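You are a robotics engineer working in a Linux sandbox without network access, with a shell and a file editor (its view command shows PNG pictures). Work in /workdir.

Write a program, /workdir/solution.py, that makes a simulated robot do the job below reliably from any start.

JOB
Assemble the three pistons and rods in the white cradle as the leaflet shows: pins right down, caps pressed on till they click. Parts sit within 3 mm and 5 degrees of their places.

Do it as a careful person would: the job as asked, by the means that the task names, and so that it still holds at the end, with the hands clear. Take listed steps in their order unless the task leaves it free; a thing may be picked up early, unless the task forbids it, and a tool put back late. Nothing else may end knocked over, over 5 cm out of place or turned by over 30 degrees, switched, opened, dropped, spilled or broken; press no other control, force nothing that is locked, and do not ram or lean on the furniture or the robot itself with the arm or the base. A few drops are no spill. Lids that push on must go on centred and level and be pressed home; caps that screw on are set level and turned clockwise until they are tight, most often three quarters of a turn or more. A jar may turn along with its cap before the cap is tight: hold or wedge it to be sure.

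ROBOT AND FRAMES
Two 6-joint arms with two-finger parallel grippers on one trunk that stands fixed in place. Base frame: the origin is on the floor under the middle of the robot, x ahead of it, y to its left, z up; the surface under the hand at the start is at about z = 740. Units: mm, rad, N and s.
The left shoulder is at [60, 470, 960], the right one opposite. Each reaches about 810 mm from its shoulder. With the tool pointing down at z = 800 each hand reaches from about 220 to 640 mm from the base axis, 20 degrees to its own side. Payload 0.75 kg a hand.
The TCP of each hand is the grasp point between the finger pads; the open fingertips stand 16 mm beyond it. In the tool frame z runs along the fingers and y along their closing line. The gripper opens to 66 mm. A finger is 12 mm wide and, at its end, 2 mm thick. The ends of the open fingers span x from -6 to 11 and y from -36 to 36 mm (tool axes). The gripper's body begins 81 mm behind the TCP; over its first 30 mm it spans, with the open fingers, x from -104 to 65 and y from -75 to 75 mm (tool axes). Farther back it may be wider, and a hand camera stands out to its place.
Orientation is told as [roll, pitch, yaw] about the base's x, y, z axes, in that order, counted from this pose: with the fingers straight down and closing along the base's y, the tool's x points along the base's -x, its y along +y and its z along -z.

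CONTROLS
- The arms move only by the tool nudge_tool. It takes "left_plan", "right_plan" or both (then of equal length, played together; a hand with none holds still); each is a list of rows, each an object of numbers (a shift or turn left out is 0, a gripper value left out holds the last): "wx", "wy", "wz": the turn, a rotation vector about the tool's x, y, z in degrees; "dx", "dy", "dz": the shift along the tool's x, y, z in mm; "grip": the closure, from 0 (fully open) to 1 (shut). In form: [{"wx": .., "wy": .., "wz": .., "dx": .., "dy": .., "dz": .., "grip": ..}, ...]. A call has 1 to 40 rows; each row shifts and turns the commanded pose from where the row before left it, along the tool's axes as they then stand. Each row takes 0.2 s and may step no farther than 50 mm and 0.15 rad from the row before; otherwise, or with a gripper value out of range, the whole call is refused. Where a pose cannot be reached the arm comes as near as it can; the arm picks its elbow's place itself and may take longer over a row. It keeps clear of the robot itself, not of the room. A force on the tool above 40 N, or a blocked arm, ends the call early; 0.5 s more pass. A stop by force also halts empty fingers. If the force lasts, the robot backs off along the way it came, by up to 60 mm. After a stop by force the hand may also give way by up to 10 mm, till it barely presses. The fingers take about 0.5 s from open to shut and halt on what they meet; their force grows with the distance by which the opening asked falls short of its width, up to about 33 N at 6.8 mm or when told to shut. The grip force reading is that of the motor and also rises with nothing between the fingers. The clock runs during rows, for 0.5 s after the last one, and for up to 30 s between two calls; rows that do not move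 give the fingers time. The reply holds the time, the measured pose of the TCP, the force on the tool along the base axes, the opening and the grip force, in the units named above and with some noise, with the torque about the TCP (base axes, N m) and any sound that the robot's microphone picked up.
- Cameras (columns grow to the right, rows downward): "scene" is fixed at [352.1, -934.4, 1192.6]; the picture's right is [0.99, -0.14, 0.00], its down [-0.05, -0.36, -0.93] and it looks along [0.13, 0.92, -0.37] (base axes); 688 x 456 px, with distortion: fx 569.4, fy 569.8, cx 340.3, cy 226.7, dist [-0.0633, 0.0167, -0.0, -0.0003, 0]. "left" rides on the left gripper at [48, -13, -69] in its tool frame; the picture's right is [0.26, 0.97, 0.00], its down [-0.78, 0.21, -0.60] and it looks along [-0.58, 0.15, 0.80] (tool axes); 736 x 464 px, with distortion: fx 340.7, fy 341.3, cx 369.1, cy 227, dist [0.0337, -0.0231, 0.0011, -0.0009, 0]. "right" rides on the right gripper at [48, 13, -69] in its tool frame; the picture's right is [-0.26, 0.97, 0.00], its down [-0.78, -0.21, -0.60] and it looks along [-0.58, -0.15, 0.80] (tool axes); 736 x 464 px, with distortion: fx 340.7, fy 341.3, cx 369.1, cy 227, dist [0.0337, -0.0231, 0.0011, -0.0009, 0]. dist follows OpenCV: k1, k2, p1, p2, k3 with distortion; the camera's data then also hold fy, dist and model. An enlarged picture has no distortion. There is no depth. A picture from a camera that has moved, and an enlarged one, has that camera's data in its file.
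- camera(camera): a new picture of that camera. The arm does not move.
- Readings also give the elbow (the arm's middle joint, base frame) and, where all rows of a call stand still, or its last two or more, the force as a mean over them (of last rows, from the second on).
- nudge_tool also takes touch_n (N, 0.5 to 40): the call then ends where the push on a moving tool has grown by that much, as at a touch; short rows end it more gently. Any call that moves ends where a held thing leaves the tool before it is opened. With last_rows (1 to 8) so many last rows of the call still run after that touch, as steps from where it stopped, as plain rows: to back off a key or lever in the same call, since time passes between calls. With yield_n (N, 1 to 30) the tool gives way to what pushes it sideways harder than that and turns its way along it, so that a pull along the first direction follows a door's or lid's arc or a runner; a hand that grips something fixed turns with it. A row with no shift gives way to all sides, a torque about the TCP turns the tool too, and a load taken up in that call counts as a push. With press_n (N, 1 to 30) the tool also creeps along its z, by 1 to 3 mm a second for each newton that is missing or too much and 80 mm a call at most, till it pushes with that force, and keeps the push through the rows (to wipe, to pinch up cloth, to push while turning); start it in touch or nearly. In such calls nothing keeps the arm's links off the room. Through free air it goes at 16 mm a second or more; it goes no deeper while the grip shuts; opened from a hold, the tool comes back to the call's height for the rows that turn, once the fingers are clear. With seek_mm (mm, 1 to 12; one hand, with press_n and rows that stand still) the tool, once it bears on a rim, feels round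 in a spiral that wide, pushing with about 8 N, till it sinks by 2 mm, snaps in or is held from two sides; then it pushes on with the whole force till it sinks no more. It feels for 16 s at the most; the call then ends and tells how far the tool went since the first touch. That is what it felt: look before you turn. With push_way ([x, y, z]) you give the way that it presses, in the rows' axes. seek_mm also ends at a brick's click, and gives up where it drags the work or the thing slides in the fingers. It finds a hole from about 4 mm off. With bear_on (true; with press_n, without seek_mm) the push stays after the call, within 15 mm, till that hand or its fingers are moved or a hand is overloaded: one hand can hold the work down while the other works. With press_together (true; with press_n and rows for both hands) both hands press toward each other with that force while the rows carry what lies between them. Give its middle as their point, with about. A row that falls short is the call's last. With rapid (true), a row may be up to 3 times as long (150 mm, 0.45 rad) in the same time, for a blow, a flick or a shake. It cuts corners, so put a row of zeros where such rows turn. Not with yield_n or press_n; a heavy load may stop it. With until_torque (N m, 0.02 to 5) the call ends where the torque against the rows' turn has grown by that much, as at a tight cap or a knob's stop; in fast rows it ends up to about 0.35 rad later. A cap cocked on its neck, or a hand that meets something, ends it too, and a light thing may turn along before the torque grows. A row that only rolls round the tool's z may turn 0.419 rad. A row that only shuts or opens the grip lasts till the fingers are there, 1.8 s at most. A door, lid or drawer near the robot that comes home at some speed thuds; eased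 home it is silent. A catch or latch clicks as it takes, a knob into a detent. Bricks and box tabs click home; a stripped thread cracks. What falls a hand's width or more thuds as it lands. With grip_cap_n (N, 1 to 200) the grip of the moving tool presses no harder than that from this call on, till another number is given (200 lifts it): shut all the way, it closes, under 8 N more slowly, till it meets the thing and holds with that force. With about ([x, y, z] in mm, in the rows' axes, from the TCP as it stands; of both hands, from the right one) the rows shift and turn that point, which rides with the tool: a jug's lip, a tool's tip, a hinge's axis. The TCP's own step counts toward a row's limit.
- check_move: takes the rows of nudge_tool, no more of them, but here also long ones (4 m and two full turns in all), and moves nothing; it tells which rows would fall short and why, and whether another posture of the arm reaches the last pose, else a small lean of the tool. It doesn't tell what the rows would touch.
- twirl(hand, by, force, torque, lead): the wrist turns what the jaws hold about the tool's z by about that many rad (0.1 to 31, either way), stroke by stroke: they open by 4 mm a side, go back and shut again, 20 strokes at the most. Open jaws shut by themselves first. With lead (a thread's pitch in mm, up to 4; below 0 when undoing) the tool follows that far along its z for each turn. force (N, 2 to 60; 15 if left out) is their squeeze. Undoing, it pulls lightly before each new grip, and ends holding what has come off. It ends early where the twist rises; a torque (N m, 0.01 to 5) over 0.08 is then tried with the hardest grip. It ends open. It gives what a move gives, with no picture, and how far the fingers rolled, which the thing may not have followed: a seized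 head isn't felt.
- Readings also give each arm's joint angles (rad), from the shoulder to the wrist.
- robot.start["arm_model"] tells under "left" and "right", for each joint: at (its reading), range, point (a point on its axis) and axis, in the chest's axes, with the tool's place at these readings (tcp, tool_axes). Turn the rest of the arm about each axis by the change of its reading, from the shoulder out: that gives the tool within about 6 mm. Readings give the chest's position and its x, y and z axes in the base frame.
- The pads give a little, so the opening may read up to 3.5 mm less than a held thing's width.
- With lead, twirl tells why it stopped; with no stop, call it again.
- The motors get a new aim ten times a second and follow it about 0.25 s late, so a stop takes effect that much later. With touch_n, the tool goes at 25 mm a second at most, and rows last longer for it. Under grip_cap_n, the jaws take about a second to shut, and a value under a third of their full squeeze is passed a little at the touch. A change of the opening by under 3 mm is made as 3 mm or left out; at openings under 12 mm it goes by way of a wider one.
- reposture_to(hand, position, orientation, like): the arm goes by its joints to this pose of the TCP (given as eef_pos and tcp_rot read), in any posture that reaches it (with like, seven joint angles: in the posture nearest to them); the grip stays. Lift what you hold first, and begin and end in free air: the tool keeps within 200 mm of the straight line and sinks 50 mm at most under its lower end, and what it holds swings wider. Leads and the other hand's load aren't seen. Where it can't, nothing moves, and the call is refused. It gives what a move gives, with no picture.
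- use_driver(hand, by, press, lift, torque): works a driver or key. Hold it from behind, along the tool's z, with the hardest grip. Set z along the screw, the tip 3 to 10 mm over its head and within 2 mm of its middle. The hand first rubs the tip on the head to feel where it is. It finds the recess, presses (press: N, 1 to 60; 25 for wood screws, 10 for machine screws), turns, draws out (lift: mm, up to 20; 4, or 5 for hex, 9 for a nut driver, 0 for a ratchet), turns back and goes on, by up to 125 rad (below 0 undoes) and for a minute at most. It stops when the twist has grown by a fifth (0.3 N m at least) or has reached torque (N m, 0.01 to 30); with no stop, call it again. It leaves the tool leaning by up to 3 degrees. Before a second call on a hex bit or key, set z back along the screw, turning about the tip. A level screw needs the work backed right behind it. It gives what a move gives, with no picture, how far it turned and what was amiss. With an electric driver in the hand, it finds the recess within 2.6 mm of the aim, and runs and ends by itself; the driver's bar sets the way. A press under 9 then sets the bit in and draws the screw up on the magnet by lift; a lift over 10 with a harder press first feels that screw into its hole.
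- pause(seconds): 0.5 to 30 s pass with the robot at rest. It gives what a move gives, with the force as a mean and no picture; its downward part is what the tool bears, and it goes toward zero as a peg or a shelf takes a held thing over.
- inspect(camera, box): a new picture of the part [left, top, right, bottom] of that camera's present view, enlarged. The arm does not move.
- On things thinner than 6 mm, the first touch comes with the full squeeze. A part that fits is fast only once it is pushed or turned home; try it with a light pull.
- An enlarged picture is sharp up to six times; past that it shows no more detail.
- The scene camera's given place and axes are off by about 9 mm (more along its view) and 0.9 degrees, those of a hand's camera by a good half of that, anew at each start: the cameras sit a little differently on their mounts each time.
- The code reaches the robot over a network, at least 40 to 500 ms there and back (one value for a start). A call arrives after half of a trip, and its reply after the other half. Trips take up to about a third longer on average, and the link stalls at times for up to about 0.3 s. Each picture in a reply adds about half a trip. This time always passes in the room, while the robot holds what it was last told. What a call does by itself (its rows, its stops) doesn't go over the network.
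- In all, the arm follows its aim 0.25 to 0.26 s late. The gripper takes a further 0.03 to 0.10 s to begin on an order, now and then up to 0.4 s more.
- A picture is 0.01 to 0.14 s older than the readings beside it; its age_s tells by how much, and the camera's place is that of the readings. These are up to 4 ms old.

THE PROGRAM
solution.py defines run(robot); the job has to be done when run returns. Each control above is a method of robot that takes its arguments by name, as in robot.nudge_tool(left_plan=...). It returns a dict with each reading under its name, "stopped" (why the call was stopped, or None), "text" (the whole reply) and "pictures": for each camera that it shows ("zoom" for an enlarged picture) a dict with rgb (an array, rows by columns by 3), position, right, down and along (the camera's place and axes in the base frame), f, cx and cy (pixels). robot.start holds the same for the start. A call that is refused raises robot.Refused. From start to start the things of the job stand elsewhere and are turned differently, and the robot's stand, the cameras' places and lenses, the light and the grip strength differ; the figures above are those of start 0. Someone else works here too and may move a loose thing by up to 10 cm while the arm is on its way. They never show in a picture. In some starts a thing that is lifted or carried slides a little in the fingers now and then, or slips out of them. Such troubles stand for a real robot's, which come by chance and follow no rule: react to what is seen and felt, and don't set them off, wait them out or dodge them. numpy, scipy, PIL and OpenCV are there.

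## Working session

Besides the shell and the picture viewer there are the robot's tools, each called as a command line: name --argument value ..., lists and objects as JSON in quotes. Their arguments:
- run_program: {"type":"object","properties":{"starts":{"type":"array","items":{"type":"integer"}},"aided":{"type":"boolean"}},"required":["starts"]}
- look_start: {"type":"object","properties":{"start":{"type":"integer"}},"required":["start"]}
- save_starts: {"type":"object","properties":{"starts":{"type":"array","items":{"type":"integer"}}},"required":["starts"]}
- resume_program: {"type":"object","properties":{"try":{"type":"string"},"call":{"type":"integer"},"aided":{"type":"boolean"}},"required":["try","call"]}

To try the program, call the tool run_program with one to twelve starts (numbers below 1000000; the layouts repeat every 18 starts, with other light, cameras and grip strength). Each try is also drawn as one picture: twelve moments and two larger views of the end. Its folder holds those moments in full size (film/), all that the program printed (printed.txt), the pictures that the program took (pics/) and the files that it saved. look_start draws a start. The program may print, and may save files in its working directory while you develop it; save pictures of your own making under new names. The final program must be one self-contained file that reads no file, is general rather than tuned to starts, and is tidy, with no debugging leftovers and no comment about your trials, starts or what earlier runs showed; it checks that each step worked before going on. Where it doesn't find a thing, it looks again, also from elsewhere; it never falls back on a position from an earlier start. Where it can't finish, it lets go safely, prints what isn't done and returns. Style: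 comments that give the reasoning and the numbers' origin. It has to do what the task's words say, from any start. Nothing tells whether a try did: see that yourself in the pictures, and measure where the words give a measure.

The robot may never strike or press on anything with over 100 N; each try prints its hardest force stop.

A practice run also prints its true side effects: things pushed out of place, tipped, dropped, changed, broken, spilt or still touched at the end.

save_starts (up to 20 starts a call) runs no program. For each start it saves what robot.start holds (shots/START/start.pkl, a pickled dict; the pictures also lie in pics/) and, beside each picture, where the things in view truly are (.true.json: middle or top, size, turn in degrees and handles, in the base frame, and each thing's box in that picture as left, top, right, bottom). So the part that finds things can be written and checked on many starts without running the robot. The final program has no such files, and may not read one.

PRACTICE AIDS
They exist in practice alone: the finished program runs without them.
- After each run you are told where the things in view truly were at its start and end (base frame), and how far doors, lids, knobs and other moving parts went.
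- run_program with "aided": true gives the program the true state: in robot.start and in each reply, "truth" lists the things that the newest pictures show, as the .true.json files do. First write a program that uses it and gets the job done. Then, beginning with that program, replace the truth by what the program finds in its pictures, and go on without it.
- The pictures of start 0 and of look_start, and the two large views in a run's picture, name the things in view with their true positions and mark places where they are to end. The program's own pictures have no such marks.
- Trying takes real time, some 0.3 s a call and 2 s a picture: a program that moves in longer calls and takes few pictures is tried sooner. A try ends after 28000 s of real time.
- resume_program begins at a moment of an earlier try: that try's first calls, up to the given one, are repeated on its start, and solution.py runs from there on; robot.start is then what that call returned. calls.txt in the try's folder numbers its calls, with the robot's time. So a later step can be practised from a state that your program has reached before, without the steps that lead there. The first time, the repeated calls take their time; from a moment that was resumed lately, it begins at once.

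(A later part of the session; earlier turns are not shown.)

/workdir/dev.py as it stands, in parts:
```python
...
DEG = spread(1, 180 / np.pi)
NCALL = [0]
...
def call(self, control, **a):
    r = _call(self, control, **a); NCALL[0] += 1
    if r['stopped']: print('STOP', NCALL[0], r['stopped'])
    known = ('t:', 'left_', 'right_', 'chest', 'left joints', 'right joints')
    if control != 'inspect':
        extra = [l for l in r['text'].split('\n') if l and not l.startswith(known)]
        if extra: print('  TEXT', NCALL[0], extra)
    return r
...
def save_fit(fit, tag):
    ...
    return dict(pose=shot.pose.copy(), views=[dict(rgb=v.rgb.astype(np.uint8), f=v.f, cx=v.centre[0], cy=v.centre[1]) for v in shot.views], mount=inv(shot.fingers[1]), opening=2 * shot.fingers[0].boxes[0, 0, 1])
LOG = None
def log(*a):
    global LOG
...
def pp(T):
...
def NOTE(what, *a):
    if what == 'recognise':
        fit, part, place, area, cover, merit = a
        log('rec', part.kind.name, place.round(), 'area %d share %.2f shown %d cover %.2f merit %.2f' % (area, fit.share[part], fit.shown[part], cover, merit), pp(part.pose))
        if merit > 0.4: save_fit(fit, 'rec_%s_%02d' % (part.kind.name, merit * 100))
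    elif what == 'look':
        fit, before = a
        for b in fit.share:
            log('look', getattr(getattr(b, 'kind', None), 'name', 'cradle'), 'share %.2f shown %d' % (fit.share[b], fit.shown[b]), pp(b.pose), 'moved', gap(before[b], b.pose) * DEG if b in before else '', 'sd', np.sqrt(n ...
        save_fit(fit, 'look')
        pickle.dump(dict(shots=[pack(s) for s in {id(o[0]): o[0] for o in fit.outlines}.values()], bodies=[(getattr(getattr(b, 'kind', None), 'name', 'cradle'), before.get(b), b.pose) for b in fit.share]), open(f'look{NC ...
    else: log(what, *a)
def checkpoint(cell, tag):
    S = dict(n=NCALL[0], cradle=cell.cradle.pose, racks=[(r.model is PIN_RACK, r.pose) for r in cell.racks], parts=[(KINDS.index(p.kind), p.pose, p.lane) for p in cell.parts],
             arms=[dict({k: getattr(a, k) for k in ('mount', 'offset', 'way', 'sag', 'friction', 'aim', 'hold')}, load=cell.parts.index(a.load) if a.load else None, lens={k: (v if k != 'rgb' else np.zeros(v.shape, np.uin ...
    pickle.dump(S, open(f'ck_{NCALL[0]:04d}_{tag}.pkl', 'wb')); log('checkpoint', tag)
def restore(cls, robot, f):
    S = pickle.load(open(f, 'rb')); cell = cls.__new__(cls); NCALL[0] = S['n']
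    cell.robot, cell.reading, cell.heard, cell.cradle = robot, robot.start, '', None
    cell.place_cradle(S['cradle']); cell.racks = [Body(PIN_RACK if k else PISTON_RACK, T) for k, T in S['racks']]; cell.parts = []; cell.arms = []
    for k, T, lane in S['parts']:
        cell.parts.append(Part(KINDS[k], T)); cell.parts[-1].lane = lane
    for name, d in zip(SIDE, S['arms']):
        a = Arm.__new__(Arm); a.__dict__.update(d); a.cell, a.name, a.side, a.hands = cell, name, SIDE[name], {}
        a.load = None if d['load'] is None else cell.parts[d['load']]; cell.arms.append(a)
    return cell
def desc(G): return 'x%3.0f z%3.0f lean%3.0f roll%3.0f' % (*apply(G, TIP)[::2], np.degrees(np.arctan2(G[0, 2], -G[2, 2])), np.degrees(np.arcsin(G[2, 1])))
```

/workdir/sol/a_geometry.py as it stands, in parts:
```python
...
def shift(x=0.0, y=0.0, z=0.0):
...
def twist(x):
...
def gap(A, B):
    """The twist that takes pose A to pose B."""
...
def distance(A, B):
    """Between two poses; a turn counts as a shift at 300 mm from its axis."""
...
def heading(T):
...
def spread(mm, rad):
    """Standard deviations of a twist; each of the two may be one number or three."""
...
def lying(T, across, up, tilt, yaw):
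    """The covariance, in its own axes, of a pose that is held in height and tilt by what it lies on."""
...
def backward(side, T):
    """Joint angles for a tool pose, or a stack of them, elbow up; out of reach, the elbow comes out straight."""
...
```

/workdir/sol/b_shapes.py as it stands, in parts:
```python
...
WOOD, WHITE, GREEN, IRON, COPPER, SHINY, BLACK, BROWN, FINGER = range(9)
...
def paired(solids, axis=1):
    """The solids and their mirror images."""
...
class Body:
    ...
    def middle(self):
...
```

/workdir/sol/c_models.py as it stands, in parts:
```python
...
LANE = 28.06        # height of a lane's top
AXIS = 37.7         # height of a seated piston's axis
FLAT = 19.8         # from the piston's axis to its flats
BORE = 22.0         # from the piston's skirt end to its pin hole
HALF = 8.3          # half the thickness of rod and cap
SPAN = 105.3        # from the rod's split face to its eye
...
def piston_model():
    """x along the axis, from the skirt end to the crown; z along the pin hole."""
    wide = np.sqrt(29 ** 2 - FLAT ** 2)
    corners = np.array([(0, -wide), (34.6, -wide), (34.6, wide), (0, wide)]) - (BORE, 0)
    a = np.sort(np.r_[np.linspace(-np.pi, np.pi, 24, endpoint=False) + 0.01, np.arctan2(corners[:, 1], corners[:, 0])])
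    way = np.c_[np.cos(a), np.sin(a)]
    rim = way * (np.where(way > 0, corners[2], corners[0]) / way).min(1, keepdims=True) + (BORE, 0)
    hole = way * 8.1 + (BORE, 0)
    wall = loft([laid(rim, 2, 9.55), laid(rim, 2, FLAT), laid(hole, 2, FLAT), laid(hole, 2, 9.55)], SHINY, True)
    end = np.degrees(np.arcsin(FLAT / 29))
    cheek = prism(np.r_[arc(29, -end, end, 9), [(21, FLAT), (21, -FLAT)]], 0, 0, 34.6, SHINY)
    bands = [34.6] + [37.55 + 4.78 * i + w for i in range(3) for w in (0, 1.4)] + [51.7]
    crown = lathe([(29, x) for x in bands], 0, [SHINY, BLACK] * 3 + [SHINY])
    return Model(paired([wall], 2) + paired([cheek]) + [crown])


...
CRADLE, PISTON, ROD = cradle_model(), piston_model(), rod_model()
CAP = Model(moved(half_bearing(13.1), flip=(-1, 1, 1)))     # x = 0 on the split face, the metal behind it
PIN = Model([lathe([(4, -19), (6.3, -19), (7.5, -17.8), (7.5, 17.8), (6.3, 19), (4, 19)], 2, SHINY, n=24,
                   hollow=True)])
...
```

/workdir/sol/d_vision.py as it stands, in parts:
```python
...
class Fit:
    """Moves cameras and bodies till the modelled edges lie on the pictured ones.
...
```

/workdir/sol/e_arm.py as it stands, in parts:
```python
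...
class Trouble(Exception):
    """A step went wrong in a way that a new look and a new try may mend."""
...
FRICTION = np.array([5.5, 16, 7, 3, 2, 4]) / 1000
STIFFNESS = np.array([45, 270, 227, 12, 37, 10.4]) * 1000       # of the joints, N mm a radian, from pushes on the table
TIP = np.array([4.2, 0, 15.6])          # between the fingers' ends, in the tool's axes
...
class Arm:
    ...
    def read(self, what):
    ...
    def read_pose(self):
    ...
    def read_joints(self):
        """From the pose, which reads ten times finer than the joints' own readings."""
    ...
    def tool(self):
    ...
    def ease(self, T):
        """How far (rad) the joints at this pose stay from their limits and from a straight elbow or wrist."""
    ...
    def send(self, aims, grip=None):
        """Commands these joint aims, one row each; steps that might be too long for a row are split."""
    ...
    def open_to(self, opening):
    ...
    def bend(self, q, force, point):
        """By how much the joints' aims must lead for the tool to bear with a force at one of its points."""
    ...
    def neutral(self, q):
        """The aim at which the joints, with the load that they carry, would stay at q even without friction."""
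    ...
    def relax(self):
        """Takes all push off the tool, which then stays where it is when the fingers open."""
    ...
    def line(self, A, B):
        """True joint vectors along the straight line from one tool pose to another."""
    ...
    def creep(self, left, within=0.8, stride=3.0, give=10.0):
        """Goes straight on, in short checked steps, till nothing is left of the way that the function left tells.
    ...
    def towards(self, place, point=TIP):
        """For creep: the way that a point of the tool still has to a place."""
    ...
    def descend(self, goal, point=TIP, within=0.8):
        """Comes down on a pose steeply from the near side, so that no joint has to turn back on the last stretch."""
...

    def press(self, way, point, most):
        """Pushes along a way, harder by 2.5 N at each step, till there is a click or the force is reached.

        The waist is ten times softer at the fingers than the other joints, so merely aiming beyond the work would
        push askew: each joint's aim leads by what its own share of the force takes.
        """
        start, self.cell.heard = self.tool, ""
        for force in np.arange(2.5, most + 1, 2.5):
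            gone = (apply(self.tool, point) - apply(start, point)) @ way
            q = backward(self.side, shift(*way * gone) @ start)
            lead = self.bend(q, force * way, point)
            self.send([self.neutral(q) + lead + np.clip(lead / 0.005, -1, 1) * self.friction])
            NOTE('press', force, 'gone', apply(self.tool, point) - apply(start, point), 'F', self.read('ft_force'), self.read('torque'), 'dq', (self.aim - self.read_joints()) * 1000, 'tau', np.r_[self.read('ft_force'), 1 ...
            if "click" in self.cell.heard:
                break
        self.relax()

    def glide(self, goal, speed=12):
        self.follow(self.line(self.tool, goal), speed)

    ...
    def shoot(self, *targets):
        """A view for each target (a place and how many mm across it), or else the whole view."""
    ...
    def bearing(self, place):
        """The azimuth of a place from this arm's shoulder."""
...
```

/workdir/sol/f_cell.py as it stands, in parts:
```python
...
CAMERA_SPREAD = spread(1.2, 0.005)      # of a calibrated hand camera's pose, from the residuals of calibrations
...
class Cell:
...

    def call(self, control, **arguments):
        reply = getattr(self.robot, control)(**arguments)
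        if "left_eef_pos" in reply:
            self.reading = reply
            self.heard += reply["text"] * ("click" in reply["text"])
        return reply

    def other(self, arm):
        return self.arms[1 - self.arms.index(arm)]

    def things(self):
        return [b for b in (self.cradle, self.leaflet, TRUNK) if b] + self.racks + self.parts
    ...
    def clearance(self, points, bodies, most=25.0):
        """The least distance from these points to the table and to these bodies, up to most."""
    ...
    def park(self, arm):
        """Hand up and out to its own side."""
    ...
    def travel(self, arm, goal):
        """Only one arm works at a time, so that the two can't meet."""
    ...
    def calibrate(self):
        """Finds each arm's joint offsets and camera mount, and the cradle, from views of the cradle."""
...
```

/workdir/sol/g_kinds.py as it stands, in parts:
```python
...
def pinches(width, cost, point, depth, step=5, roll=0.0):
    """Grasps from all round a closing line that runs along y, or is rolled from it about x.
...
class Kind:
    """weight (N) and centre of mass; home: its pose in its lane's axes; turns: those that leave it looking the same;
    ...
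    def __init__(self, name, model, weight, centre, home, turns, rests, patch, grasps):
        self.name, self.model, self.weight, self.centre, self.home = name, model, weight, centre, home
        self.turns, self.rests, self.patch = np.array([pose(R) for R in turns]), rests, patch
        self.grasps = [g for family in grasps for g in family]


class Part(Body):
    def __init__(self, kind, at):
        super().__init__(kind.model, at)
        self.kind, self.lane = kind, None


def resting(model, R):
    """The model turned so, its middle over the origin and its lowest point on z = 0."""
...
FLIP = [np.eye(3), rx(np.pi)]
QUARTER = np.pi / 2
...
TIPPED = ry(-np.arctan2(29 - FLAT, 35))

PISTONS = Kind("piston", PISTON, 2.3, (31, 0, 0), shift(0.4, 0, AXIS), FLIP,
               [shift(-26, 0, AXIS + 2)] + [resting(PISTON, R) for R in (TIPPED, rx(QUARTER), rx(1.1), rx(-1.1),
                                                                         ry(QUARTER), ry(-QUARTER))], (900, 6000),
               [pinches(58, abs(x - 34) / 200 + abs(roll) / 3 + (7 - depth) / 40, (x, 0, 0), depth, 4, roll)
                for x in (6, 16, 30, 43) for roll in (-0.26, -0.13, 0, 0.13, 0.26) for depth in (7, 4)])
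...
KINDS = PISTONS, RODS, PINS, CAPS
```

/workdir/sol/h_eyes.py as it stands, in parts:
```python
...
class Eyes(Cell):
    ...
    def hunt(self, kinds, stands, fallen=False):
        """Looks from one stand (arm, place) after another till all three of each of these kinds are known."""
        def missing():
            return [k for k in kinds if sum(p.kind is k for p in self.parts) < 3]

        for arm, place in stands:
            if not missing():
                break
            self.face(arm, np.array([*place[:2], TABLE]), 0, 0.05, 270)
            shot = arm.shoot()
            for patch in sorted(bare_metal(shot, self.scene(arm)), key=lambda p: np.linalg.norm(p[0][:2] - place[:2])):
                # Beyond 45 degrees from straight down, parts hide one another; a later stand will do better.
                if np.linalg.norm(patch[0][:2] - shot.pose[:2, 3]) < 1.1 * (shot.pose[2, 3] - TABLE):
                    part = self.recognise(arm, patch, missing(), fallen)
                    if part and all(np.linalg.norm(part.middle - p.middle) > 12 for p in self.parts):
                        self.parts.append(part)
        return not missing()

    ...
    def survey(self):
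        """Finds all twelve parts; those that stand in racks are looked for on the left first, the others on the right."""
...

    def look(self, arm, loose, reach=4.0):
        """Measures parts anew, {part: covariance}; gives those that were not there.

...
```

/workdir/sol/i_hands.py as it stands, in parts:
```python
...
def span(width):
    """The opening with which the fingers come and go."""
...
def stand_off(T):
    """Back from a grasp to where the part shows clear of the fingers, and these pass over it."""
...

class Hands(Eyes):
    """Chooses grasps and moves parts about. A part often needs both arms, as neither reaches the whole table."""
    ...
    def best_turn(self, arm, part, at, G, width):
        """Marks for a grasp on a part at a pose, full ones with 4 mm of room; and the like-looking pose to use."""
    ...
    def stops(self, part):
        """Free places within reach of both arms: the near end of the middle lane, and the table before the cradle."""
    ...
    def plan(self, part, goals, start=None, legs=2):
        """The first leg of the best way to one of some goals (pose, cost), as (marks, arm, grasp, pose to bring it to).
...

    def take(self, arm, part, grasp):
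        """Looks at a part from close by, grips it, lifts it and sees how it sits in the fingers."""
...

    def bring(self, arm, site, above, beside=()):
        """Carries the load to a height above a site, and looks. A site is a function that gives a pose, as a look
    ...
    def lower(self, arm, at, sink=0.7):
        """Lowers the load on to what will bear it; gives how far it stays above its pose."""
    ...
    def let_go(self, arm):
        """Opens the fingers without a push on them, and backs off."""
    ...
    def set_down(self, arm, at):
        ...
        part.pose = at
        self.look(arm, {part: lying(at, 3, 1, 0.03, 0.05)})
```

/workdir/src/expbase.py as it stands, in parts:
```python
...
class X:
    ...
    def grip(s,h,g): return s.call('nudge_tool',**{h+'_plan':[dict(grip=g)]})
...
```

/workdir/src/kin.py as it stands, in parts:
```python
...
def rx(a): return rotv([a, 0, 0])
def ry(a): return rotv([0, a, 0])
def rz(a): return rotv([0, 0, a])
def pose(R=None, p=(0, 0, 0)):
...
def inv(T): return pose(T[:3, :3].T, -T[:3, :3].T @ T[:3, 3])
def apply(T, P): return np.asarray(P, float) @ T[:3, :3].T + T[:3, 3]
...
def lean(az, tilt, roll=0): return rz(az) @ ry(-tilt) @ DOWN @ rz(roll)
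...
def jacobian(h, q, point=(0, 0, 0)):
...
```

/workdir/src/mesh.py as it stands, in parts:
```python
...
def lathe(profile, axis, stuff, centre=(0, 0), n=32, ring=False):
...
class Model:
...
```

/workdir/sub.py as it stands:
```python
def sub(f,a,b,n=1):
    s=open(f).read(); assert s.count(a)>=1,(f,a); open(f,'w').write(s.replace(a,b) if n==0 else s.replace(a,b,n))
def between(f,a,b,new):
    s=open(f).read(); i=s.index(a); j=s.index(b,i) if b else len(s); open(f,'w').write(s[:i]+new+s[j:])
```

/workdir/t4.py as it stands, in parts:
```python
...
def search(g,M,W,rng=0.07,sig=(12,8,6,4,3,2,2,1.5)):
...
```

View /tmp/m.jpg

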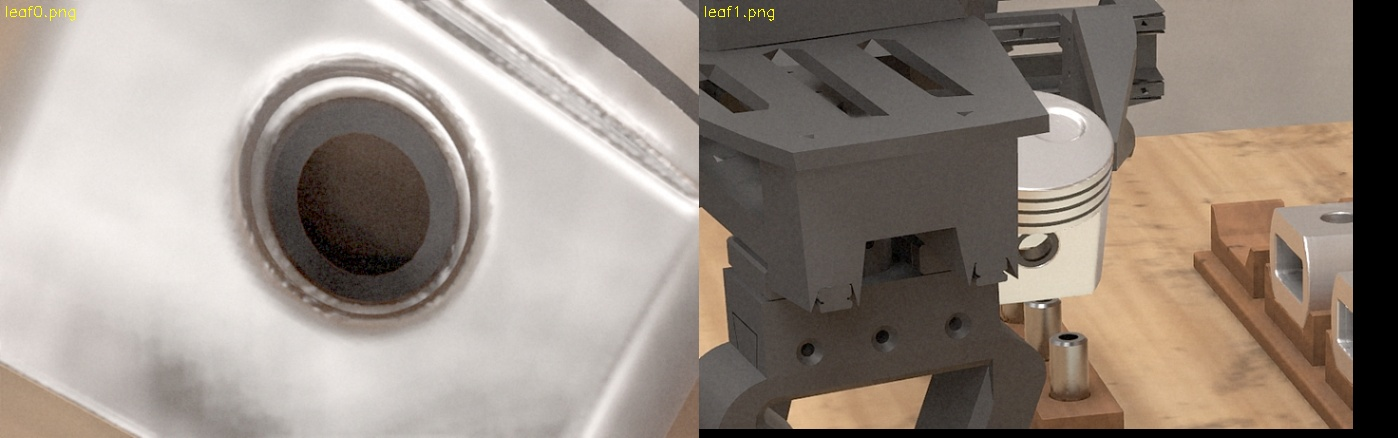

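```bash
cd /workdir && python3 - <<'E'
from sub import *
sub('sol/c_models.py','''    return Model(paired([wall], 2) + paired([cheek]) + [crown])''','''    clip = lathe([(8.1, -FLAT + 0.3), (8.1, -18), (5, -18), (5, -FLAT + 0.3)], 2, IRON, (BORE, 0), 16, True)
    return Model(paired([wall], 2) + paired([cheek]) + [crown, clip])''')
sub('sol/c_models.py','z along the pin hole."""','z up the pin hole, from the clip that stops the pin."""')
f='sol/e_arm.py'
sub(f,"np.array([45, 270, 227, 12, 37, 10.4]) * 1000       # of the joints, N mm a radian, from pushes on the table","np.array([80, 250, 250, 45, 90, 30]) * 1000     # N mm a radian: the joints' torque over their lag in pushes")
between(f,"    def press(","    def glide(",'''    def press(self, way, point, most, done):
        """Pushes along a way, harder by 2 N at each step, till the function done says so or the force is reached.

        The waist is several times softer at the fingers than the other joints, so merely aiming beyond the work
        would push askew: each joint's aim leads by what its own share of the force takes.
        """
        start = self.tool
        for force in np.arange(2, most + 1, 2):
            if done():
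                break
            gone = (apply(self.tool, point) - apply(start, point)) @ way
            q = backward(self.side, shift(*way * gone) @ start)
            lead = self.bend(q, force * way, point)
            self.send([self.neutral(q) + lead + np.clip(lead / 0.005, -1, 1) * self.friction])
            NOTE('press', force, 'gone', apply(self.tool, point) - apply(start, point), 'F', self.read('ft_force'), 'dq', (self.aim - self.read_joints()) * 1000, 'tau', np.r_[self.read('ft_force'), 1000 * np.array(self.read('torque'))] @ jacobian(self.side, self.read_joints(), self.read_pose()[:3, 3]) / 1000, self.cell.heard)
        self.relax()

''')
f='sol/f_cell.py'
between(f,"    def call(","    def other(",'''    def call(self, control, **arguments):
        try:
            reply = getattr(self.robot, control)(**arguments)
        except self.robot.Refused as refusal:
            raise Trouble(f"{control} was refused: {refusal}")
        if "left_eef_pos" in reply:
            self.reading = reply
        self.heard += "".join(line for line in reply["text"].splitlines() if line.startswith("heard"))
        return reply

''')
f='sol/g_kinds.py'
between(f,"PISTONS = Kind(","KINDS =",'''PISTONS = Kind("piston", PISTON, 2.3, (31, 0, 0), shift(0.6, 0, AXIS), [np.eye(3)],
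               [shift(-26, 0, AXIS + 1)] + [resting(PISTON, R) for R in (TIPPED, rx(QUARTER), rx(1.1), rx(-1.1),
                                                                         ry(QUARTER), ry(-QUARTER))], (900, 6000),
               [(G @ pose(rz(spin)), width, cost) for spin in (0, np.pi)
                for x in (6, 16, 30, 43) for roll in (-0.26, -0.13, 0, 0.13, 0.26) for depth in (7, 4)
                for G, width, cost in pinches(58, abs(x - 34) / 200 + abs(roll) / 3 + (7 - depth) / 40, (x, 0, 0), depth, 4, roll)])
RODS = Kind("rod", ROD, 2.2, (42, 0, 0), shift(0.6 + BORE - SPAN, 0, LANE + HALF), FLIP,
            [resting(ROD, np.eye(3))], (1100, 6000),
            [(G, width, 0.15 * abs(G[0, 2])) for G, width, _ in pinches(19, 0, (41, 0, 0), 2)])
PINS = Kind("pin", PIN, 0.35, (0, 0, 0), shift(0.6 + BORE, 0, AXIS + 1),
            [R @ rz(a) for R in FLIP for a in np.radians(np.arange(0, 360, 15))],
            [shift(z=23), resting(PIN, ry(QUARTER))], (40, 900),
            [g for depth, cost in ((5, 0), (1.5, 0.2)) for g in pinches(15, cost, (0, 0, 13), depth) if g[0][2, 2] < -0.3])
CAPS = Kind("cap", CAP, 0.45, (-10, 0, 0), RODS.home, FLIP,
            [resting(CAP, R) for R in (np.eye(3), ry(QUARTER), ry(-QUARTER))], (350, 1900),
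            list(pinches(55, 0, (-6, 0, 0), -2)))
''')
sub(f,"        self.grasps = [g for family in grasps for g in family]\n","        self.grasps = grasps\n")
sub(f,"self.kind, self.lane = kind, None","self.kind, self.lane, self.clicked = kind, None, False")

f='sol/h_eyes.py'
between(f,"    def look(",None,'''    def look(self, arm, loose, reach=4.0, guesses=()):
        """Measures parts anew, {part: covariance}, and tells whether the first of them was found.

        Near the cradle they are measured against it. All that lies there is then set where this camera sees it,
        which cancels what is left of the arm's own error at this posture.
        """
        part, scene = next(iter(loose)), self.scene(arm)
        near = [p for p in self.parts if self.cradle.distance([p.middle]) < 60]
        local = part in near
        shot = arm.shoot(*[(arm.tool[:3, 3], 1000)] * local,
                         *[(p.middle, 2.3 * p.model.radius + 4 * reach) for p in reversed(loose)])
        loose = {**loose, shot: CAMERA_SPREAD} if local else loose
        before = {item: item.pose for item in loose}

        def beginnings():
            yield from [before[part], *guesses]
            yield from search(shot, part.model, [before[part] @ twist(x * spread(0, 0.12)) for x in
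                                                 np.r_[np.eye(6)[2:], -np.eye(6)[3:]]], 12, [b for b in scene if b is not part])

        best = 0.45, before
        for part.pose in beginnings():
            fit = Fit([shot], loose, [self.cradle] * local, scene, reach)
            NOTE('look', fit, before)
            # A later beginning has to be clearly better, as the first is the likeliest.
            if fit.share[part] > best[0] and fit.shown[part] > 1.5 * part.model.radius:
                best = fit.share[part] + 0.04, {item: item.pose for item in loose}
            for item in loose:
                item.pose = before[item]
            if best[0] > 0.7:
                break
        for item in loose:
            item.pose = best[1][item]
        back = arm.tool @ arm.mount @ inv(shot.pose)
        for body in {self.cradle, *near, part}:
            body.pose = back @ body.pose
        if arm.load in loose:
            arm.hold = inv(arm.tool) @ arm.load.pose
        return best[1] is not before


''')
sub(f,'''        """Looks from one stand (arm, place) after another till all three of each of these kinds are known."""''','''        """Looks from one stand (arm, place) after another till all three of each of these kinds are known."""''')
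sub(f,"    def look(",'''    def lose(self, part):
        """Looks for a part that has fallen or been moved: round where it was last known, and then everywhere."""
        self.parts.remove(part)
        places = [part.middle[:2] + step for step in ((0, 0), (-90, 0), (0, 110), (0, -110), (90, 0))]
        stands = [(self.arms[int(place[1] < 0)], place) for place in places]
        stands += sorted(self.stands(self.arms[0]) + self.stands(self.arms[1]), key=lambda s: np.linalg.norm(s[1] - places[0]))
        self.hunt([part.kind], stands, True)

    def look(''')

f='sol/i_hands.py'
between(f,"    def take(","    def bring(",'''    def grip(self, arm, part, grasp):
        """Looks at a part from close by and grips it."""
        G, width, _ = grasp
        part.pose = self.best_turn(arm, part, part.pose, G, width)[1]
        self.travel(arm, stand_off(part.pose @ G))
        if not self.look(arm, {part: lying(part.pose, 5, 1.5, 0.015, 0.06)}, 6.0):
            self.lose(part)
            raise Trouble(f"the {part.kind.name} is not where it was")
        if abs(arm.opening - span(width)) > 3:
            arm.open_to(span(width))
        left = arm.descend(part.pose @ G, within=1.0)
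        NOTE('at grasp', left, gap(part.pose @ G, arm.tool) * DEG)
        if np.linalg.norm(left) > 5:
            raise Trouble(f"the fingers did not get round the {part.kind.name}")
        arm.open_to(0)
        NOTE('shut', arm.opening, gap(part.pose @ G, arm.tool) * DEG)
        # The pads give by up to 3.5 mm.
        if not width - 4.5 < arm.opening < width + 2.5:
            arm.open_to(span(width))
            raise Trouble(f"the fingers did not close on the {part.kind.name} as they should")
        # The fingers centre the part along their closing line; in the other ways it stays where it lay.
        arm.load, arm.hold = part, shift(*gap(arm.tool, part.pose @ G)[:3] * (1, 0, 1)) @ inv(G)

    def take(self, arm, part, grasp):
        """Grips a part, lifts it and sees how it sits in the fingers."""
        self.grip(arm, part, grasp)
        arm.glide(shift(z=35) @ arm.tool, 8)
        self.check_hold(arm, 3.0)

    def check_hold(self, arm, reach=2.0, beside=()):
        """Measures the part in the fingers, where it may have slid, along with the cradle and parts beside it."""
        part = arm.load
        if not self.look(arm, {part: spread(reach, 0.03 * reach), **{p: settled(p) for p in beside}}, reach):
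            raise Trouble(f"the {part.kind.name} has slid in the fingers")
        NOTE('hold', pp(inv(arm.hold)))

''')
sub(f,"class Hands(Eyes):",'''def settled(part, across=0.8):
    """The covariance of a part that lies in its place in the cradle."""
    return lying(part.pose, across, 0.3, 0.005, 0.01 * across)


class Hands(Eyes):''')
sub(f,'''        self.look(arm, {part: lying(at, 3, 1, 0.03, 0.05)})
''','''        if not self.look(arm, {part: lying(at, 3, 1, 0.03, 0.05)}):
            self.lose(part)

    def free_hands(self):
        """After trouble: empties the hands, and finds what has fallen from them."""
        for arm in self.arms:
            part = arm.load
            if part and arm.opening < 5:
                arm.load = None
                arm.open_to(66)
                self.lose(part)
            elif part:
                # Only what has something right under it may be let go where it is.
                others = [b for b in self.things() if b is not part]
                if self.clearance(apply(part.pose, part.model.skin), others) > 2:
                    at = max((self.best_turn(arm, part, T, inv(arm.hold), arm.opening) for T in self.stops(part)),
                             key=lambda b: b[0])[1]
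                    self.travel(arm, shift(z=30) @ at @ inv(arm.hold))
                    self.lower(arm, at)
                self.let_go(arm)
                if not self.look(arm, {part: spread(5, 0.1)}):
                    self.lose(part)
''')
E
cat > sol/j_job.py <<'E'
# ------------------------------------------------------------------------------------------------ the job

EYE = np.array([SPAN, 0, 0])


class Job(Hands):
    def member(self, kind, lane):
        return next(p for p in self.parts if p.kind is kind and p.lane == lane)

    def home(self, kind, lane):
        """Where a part is to end. Each goes by the one before it, since these have some play in the cradle."""
        T = self.lane(lane) @ kind.home
        if kind is CAPS:
            rod = inv(T) @ self.member(RODS, lane).pose
            return T @ pose(rz(heading(rod)), (*rod[:2, 3], 0))
        if kind is not PISTONS:
            bore = apply(inv(T) @ self.member(PISTONS, lane).pose, (BORE, 0, 0))
            T = T @ shift(*(bore - EYE * (kind is RODS))[:2])
        return T

    def error(self, part, lane):
        """The twist from a part's home to where it is; for a rod, that of its eye."""
        point = shift(*EYE * (part.kind is RODS))
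        home = self.home(part.kind, lane) @ point
        return min((gap(home, part.pose @ turn @ point) for turn in part.kind.turns), key=lambda x: np.linalg.norm(x[3:]))

    def sits(self, part, lane):
        """Half of what the job allows, which is also what the next part's chamfers take up."""
        x = self.error(part, lane) * spread(1, (1, 1, part.kind is not PINS))
        NOTE('sits', part.kind.name, lane, x * DEG)
        return (np.linalg.norm(x[:2]) < 1.7 + 0.8 * (part.kind is PISTONS) and abs(x[2]) < 2 and np.linalg.norm(x[3:]) < 0.06
                and (part.clicked or part.kind is not CAPS))

    def engaged(self, part, lane):
        """Whether a part is so far in the one before it that it can't be lifted off, or has no need to be."""
        x = self.error(part, lane)
        lo, hi = {PISTONS: ((0, 0, 0), (0, 0, 0)), RODS: ((-45, -14, -5), (15, 14, 6)),
                  PINS: ((-4, -4, -5), (4, 4, 34)), CAPS: ((-24, -5, -5), (5, 5, 6))}[part.kind]
        return ((x[:3] > lo) & (x[:3] < hi)).all() and np.linalg.norm(x[3:]) < 0.3

    # -------------------------------------------------------------------------------------------- pistons

    def seat_piston(self, arm, lane):
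        """The piston has 1.5 mm of room between the lane's end and the stop, so it goes down along the stop."""
        piston = arm.load
        at = shift(z=-12) @ self.bring(arm, lambda: shift(z=12) @ self.home(PISTONS, lane), 22)()
        against, centre = at @ shift(1.3), apply(arm.hold, PISTONS.centre)
        # 12.5 mm over the seat the skirt is still above the lane, and the crown is already before the stop.
        arm.descend(shift(z=12.5) @ against @ inv(arm.hold), centre)
        NOTE('over', gap(at, piston.pose) * DEG)
        # At the middle seat the shoulder may come to its limit; the piston then slides down the rest by itself.
        height = next((z for z in range(-1, 12) if arm.ease(shift(z=z) @ against @ inv(arm.hold)) > 0.2), 12)
        arm.creep(arm.towards(apply(shift(z=height) @ against, PISTONS.centre), centre))
        NOTE('down', height, gap(at, piston.pose) * DEG)
        self.let_go(arm)
        held, piston.pose = piston.pose, at
        if not self.look(arm, {piston: spread(2, 0.05)}, 3.0, [held]):
            self.lose(piston)

    # -------------------------------------------------------------------------------------------- rods and caps

    def flatten(self, part):
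        """Lays a rod or cap flat on its lane, as the lane does with the real one."""
        T = inv(self.cradle.pose) @ part.pose
        part.pose = self.cradle.pose @ pose(rz(heading(T)) @ FLIP[int(T[2, 2] < 0)], (*T[:2, 3], LANE + HALF))

    def look_flat(self, arm, part, beside):
        self.flatten(part)
        if not self.look(arm, {part: lying(part.pose, 1.5, 0.4, 0.01, 0.02), beside: settled(beside)}, 2.5):
            raise Trouble(f"the {part.kind.name} does not lie on its lane as it should")

    def slide(self, arm, point, place, within=0.8):
        """Slides the load over the lane till a point of it is over a place; gives how far off it ends."""
        point, height = apply(arm.hold, point), apply(arm.tool, TIP)[2]

        def left():
            return np.r_[(place - apply(arm.tool, point))[:2], height - apply(arm.tool, TIP)[2]]

        return np.linalg.norm(arm.creep(left, within, 4.0, 20.0)[:2])

    def lay_rod(self, arm, lane):
        """42 mm back, the eye is 8 mm clear of the piston's skirt."""
        self.lower(arm, self.bring(arm, lambda: self.home(RODS, lane) @ shift(-42), 22)(), 0)
        self.slide_rod(arm, lane)

    def slide_rod(self, arm, lane):
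        rod, piston = arm.load, self.member(PISTONS, lane)
        self.flatten(rod)
        arm.hold = inv(arm.tool) @ rod.pose
        for _ in range(3):
            self.slide(arm, EYE, apply(self.home(RODS, lane) @ shift(-8), EYE), 1.5)
            self.look_flat(arm, rod, piston)
            miss = self.slide(arm, EYE, apply(self.home(RODS, lane) @ shift(-0.2), EYE))
            NOTE('rod', self.error(rod, lane) * DEG)
            if miss < 1.3:
                break
        self.let_go(arm)
        self.look_flat(arm, rod, piston)

    def lay_cap(self, arm, lane):
        """30 mm back, the cap is 9 mm clear of the studs."""
        rod = self.member(RODS, lane)
        self.lower(arm, self.bring(arm, lambda: self.home(CAPS, lane) @ shift(-30), 22, [rod])(), 0.5)
        self.look_flat(arm, arm.load, rod)
        self.slide(arm, np.zeros(3), apply(self.home(CAPS, lane), (-22.5, 0, 0)))
        NOTE('cap', self.error(arm.load, lane) * DEG)
        self.press_cap(arm, lane)

    def press_cap(self, arm, lane):
        """The push goes through rod, pin and piston into the cradle's stop."""
        cap, home, self.heard = arm.load, self.home(CAPS, lane), ""

        def clicked():
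            cap.clicked |= "snap" in self.heard or "click" in self.heard
            return cap.clicked

        miss = self.slide(arm, np.zeros(3), home[:3, 3], 1.5)
        NOTE('cap', self.error(cap, lane) * DEG)
        if miss > 15:
            self.slide(arm, np.zeros(3), apply(home, (-32, 0, 0)), 2.0)
            raise Trouble("the cap did not go on the studs")
        arm.press(home[:3, 0], arm.hold[:3, 3], 26, clicked)
        clicked()
        NOTE('cap', self.error(cap, lane) * DEG)
        self.let_go(arm)
        self.look_flat(arm, cap, self.member(RODS, lane))

    # -------------------------------------------------------------------------------------------- pins

    def insert_pin(self, arm, lane):
        """The fingers lead the pin through the piston's wall and into the rod's eye; it slides down the rest."""
        pin, piston = arm.load, self.member(PISTONS, lane)
        site = self.bring(arm, lambda: shift(z=18) @ self.home(PINS, lane), 40, [piston])
        foot = np.array([0, 0, -19 * np.sign(site()[2, 2])])
        arm.descend(shift(z=25) @ site() @ inv(arm.hold), apply(arm.hold, foot), 1.5)
        self.check_hold(arm, beside=[piston])
        NOTE('pin', apply(pin.pose, foot) - apply(site(), foot), pp(pin.pose))
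        for height in (21.5, -2):
            left = arm.creep(arm.towards(apply(shift(z=height) @ site(), foot), apply(arm.hold, foot)), 1.0)
            NOTE('pin', apply(pin.pose, foot) - apply(site(), foot), pp(pin.pose))
        if left[2] < -17:
            arm.glide(shift(z=20) @ arm.tool)
            raise Trouble("the pin did not go into its hole")
        self.let_go(arm)
        self.look_pin(arm, pin, lane)

    def look_pin(self, arm, pin, lane):
        pin.pose, piston = self.home(PINS, lane), self.member(PISTONS, lane)
        heights = [shift(z=z) @ pin.pose for z in range(4, 32, 4)]
        if not self.look(arm, {pin: lying(pin.pose, 1, 3, 0.02, 0.01), piston: settled(piston)}, 2.5, heights):
            self.lose(pin)

    def press_pin(self, pin, lane):
        """Pushes a pin that has stuck down with a corner of the shut fingers."""
        top, corner = pin.middle + (0, 0, 19), np.array([7.5, 0, 15.6])
        depth = top[2] - self.home(PINS, lane)[2, 3] - 19
        ways = [(arm, pose(R, top - R @ corner)) for arm in self.arms
                for R in (lean(arm.bearing(top), tilt) for tilt in np.arange(0.3, 1.1, 0.05))]
        arm, goal = max(ways, key=lambda w: min(w[0].ease(shift(z=-depth) @ w[1]), 0.35) - 0.1 * w[1][2, 2])
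        self.travel(arm, shift(z=30) @ goal)
        arm.open_to(0)
        arm.descend(shift(z=1) @ goal, corner, 1.5)
        left = arm.towards(top - (0, 0, depth), corner)
        arm.creep(left, 1.5, give=6.0)
        arm.press(np.array([0, 0, -1.0]), corner, 24, lambda: left()[2] > -0.5)
        arm.glide(stand_off(arm.tool))
        arm.open_to(50)
        self.look_pin(arm, pin, lane)

    # -------------------------------------------------------------------------------------------- all together

    def goals(self, kind, lane):
        """Poses in which the fingers may leave a part in its lane, and what speaks against each."""
        home = self.home(kind, lane)
        if kind is PISTONS:
            return [(shift(z=drop) @ home, drop / 40) for drop in (0, 4, 8, 12)]
        return [(shift(z=18 * (kind is PINS)) @ home, 0)]

    def advance(self, part, lane):
        """One step that brings a part nearer to its place."""
        kind, goals = part.kind, self.goals(part.kind, lane)
        if self.engaged(part, lane) and kind is PINS:
            return self.press_pin(part, lane)
        marks, arm, grasp, goal = self.plan(part, goals, legs=1 if self.engaged(part, lane) else 2)
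        if marks <= 0:
            marks, arm, grasp, goal = self.plan(part, goals, legs=3)
        if marks <= 0:
            raise Trouble(f"no hand can take the {kind.name} where it lies")
        NOTE('plan', kind.name, lane, round(marks, 2), arm.name, desc(grasp[0]), pp(inv(self.cradle.pose) @ goal))
        if self.engaged(part, lane):
            self.grip(arm, part, grasp)
            return (self.slide_rod if kind is RODS else self.press_cap)(arm, lane)
        self.take(arm, part, grasp)
        if any(goal is g for g, _ in goals):
            {PISTONS: self.seat_piston, RODS: self.lay_rod, PINS: self.insert_pin, CAPS: self.lay_cap}[kind](arm, lane)
        else:
            self.set_down(arm, goal)

    def install(self, kind, lane):
        """Goes on with the nearest free part of a kind till it is seen to sit in the lane."""
        for _ in range(12):
            try:
                self.free_hands()
                free = [p for p in self.parts if p.kind is kind and p.lane is None]
                if not free:
                    if not self.hunt([kind], self.stands(self.arms[0]) + self.stands(self.arms[1]), True):
                        return False
                    continue
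                home = apply(self.home(kind, lane), kind.model.middle)
                # One that has been brought to the middle of the table comes before all that lie to the sides.
                part = min(free, key=lambda p: np.linalg.norm((p.middle - (home[0], 0.4 * home[1], home[2])) * (0.3, 1, 0)))
                if self.sits(part, lane):
                    part.lane = lane
                    return True
                self.advance(part, lane)
            except Trouble as trouble:
                NOTE('TROUBLE', trouble)
        return False

    def assemble(self):
        """In the leaflet's order. The middle piston goes first, as it needs most room for the hand; after that the
        middle lane comes last, as its near end is where parts change hands."""
        self.calibrate()
        self.survey()
        checkpoint(self, 'survey')
        self.rest()

    def rest(self):
        for kind in KINDS:
            for lane in (0, 1, -1) if kind is PISTONS else (1, -1, 0):
                if any(p.kind is kind and p.lane == lane for p in self.parts):
                    continue
                if not self.install(kind, lane):
                    raise Trouble(f"the {kind.name} for lane {lane} could not be put in its place")
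                checkpoint(self, f'{kind.name}{lane}')


E
python3 - <<'E'
from sub import *
f='dev.py'
sub(f,"    if r['stopped']: print('STOP', NCALL[0], r['stopped'])\n","")
sub(f,"'chest', ","'chest', 'stops so far', ")
sub(f,"if extra: print('  TEXT', NCALL[0], extra)","if extra: log('TEXT', extra)")
sub(f,"        save_fit(fit, 'look')\n","        LOOKS[NCALL[0]] = LOOKS.get(NCALL[0], -1) + 1; save_fit(fit, 'look' + 'abcdefghijklmnopqrstuvwxyz'[LOOKS[NCALL[0]]] * (LOOKS[NCALL[0]] > 0))\n")
sub(f,"LOG = None\n","LOG = None; LOOKS = {}; TROUBLES = []\n")
sub(f,"    else: log(what, *a)\n","    else:\n        log(what, *a)\n        if what == 'TROUBLE': TROUBLES.append('%d %s' % (NCALL[0], str(a[0])[:60]))\n")
sub(f,"cell.parts[-1].lane = lane","cell.parts[-1].lane = lane; cell.parts[-1].clicked = lane is not None")
sub(f,"        pickle.dump(dict(shots=","        if min(fit.share.values()) < 0.62 and not LOOKS[NCALL[0]]: pickle.dump(dict(shots=")
sub(f,"np.degrees(np.arcsin(G[2, 1])))","np.degrees(np.arcsin(G[2, 1]))) + ' spun' * int(G[1, 1] < 0)")
E
cat > exp.py <<'E'
RESUME=None
def run(robot):
    t0=time.time(); job=restore(Job,robot,RESUME) if RESUME else Job(robot)
    try:
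        job.rest() if RESUME else job.assemble()
        print('DONE')
    except Trouble as t: print('FAILED',t)
    except Exception: print(traceback.format_exc()[-700:])
    job.free_hands()
    for arm in job.arms: job.park(arm)
    print(NCALL,round(time.time()-t0),round(time.process_time()),TROUBLES)
E
./mk.sh dev.py exp.py; df -h /workdir | tail -1; du -sh runs; cat t22.py
```

```text
/dev/vda        252G  2.0G   80G   3% /
480M	runs
from sim import *
for s in range(18):
    cell=make(s); line='%2d'%s
    for kind,lanes in ((PISTONS,(0,1,-1)),(RODS,(1,-1,0)),(PINS,(1,-1,0)),(CAPS,(1,-1,0))):
      ps=sorted([p for p in cell.parts if p.kind is kind],key=lambda p:abs(p.middle[1])); line+=' |'
      for part,lane in zip(ps,lanes):
        if kind is PISTONS: part.pose=cell.home(kind,lane); part.lane=lane; continue
        line+=' '
        for _ in range(2):
            goals=cell.goals(kind,lane); m,arm,g,goal=cell.plan(part,goals); line+='%s%02d/%s,'%(arm.name[0].upper() if arm else '?',m*100,desc(g[0]).split('lean')[1][:3].strip() if g else '')
            part.pose=goal
            if any(goal is q for q,_ in goals): break
        part.pose=cell.home(kind,lane); part.lane=lane
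    print(line)
```

```bash
cd /workdir && sed -i '/if kind is PISTONS: part.pose=cell.home/d' t22.py && time python3 t22.py
```

```text
 0 | L42/24,L63/41, L94/28, L57/16,R85/56, | R66/25,L103/170, R98/155, R53/150,L79/135, | L107/-40, L70/-50,R106/55, L95/50, | R70/160,L107/155, R106/20, R91/140,
 1 | L48/36,R72/52, L58/44, L64/28,R104/40, | R65/15,L97/30, R102/15, R64/15,R97/150, | L105/60, L71/-35,R107/-35, L63/-35,R95/50, | R68/170,L103/150, R108/10, R69/5,R108/30,
 2 | L45/36,R68/41, L60/44, L66/28,R104/40, | R65/5,L97/30, R102/15, R93/30, | L105/60, L71/-35,R107/-35, L63/-35,R95/50, | R67/5,L101/145, R105/0, R96/15,
 3 | L44/28,R66/48, L81/32, L66/24,R104/40, | R66/15,L99/20, R101/20, R70/30, | L107/-50, L71/-45,R107/40, L63/-45,R95/50, | R70/170,L105/150, R106/5, R96/20,
 4 | L27/36,R40/56, L73/40, L64/20,R96/40, | R65/25,L98/25, R100/20, R57/25,R86/140, | L106/60, L71/-45,R106/45, L61/-45,R92/55, | R67/165,L101/145, R105/10, R97/160,
 5 | L45/32,R68/41, L70/36, L66/24,R104/40, | R66/5,L99/25, R102/15, R79/30, | L107/60, L71/-50,R107/-35, L63/-50,R95/50, | R70/15,L105/150, R105/0, R91/20,
 6 | L23/24,L34/53, L89/28, L61/20,R92/52, | R62/30,L97/150, R99/25, R48/30,R72/130, | L107/-45, L70/-50,R106/-45, L87/60, | R69/15,L107/150, R106/15, R63/30,
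 7 | L33/24,R50/41, L87/28, L67/20,R103/40, | R64/25,L96/150, R100/15, R68/45, | L107/-45, L71/-50,R107/-40, L83/65, | R70/170,L107/150, R106/10, R74/150,
 8 | L43/36,R64/41, L62/44, L65/28,R104/40, | R65/25,L97/30, R101/15, R61/20,R92/145, | L106/60, L71/-35,R107/-40, L63/-35,R95/50, | R67/10,L101/145, R106/10, R65/5,R107/150,
 9 | L29/24,L44/41, L94/28, L64/16,R96/40, | R65/25,L97/155, R100/20, R53/25,R80/135, | L107/45, L71/-50,R106/-45, L93/55, | R71/30,L107/150, R107/15, R103/145,
10 | L23/24,L34/53, L89/28, L61/20,R92/52, | R64/155,L97/150, R99/25, R68/50, | L107/-45, L70/-50,R106/-45, L87/60, | R70/165,L107/150, R105/10, R62/25,
11 | L45/36,R68/48, L47/32,L71/56, L64/24,R104/40, | R64/20,L96/30, R102/15, R64/20,R96/150, | L95/50, L71/40,R107/-35, L63/40,R95/50, | R67/10,L101/145, R105/0, R86/165,
12 | L23/24,L35/53, L88/28, L61/16,R92/60, | R62/30,L97/155, R99/155, R38/50, | L107/45, L70/-50,R106/50, L93/55, | R70/20,L107/30, R105/15, R69/5,L104/30,
13 | L38/28,R58/41, L65/40, L67/24,R104/40, | R65/5,L98/30, R101/20, R61/20,R92/145, | L107/60, L71/-50,R107/-40, L63/-50,R95/50, | L105/150, R106/10, R104/160,
14 | L31/28,R46/52, L77/36, L66/24,R103/40, | R66/170,L99/20, R100/20, R61/20,R92/145, | L107/55, L71/-45,R106/-40, L63/-45,R94/50, | R70/170,L105/150, R105/10, R90/20,
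15 | L45/28,R68/48, L81/32, L66/20,R104/40, | R66/10,L100/20, R102/15, R64/20,R96/150, | L107/-50, L71/-50,R107/40, L63/-50,R95/50, | R70/10,L106/150, R107/10, R81/165,
16 | L41/28,R62/41, L64/40, L67/24,R104/40, | R65/25,L98/30, R101/15, R61/20,R92/145, | L107/60, L71/-50,R107/-40, L63/-50,R95/50, | L107/30, R107/10, R77/20,
17 | L51/32,R77/40, L66/40, L66/28,R105/36, | R65/15,L98/30, R103/10, R92/30, | L106/60, L71/-50,R107/35, L70/-50,R105/60, | R70/5,L105/150, R107/5, R69/5,R108/30,
real	0m45.921s
user	0m42.991s
sys	0m3.013s
```

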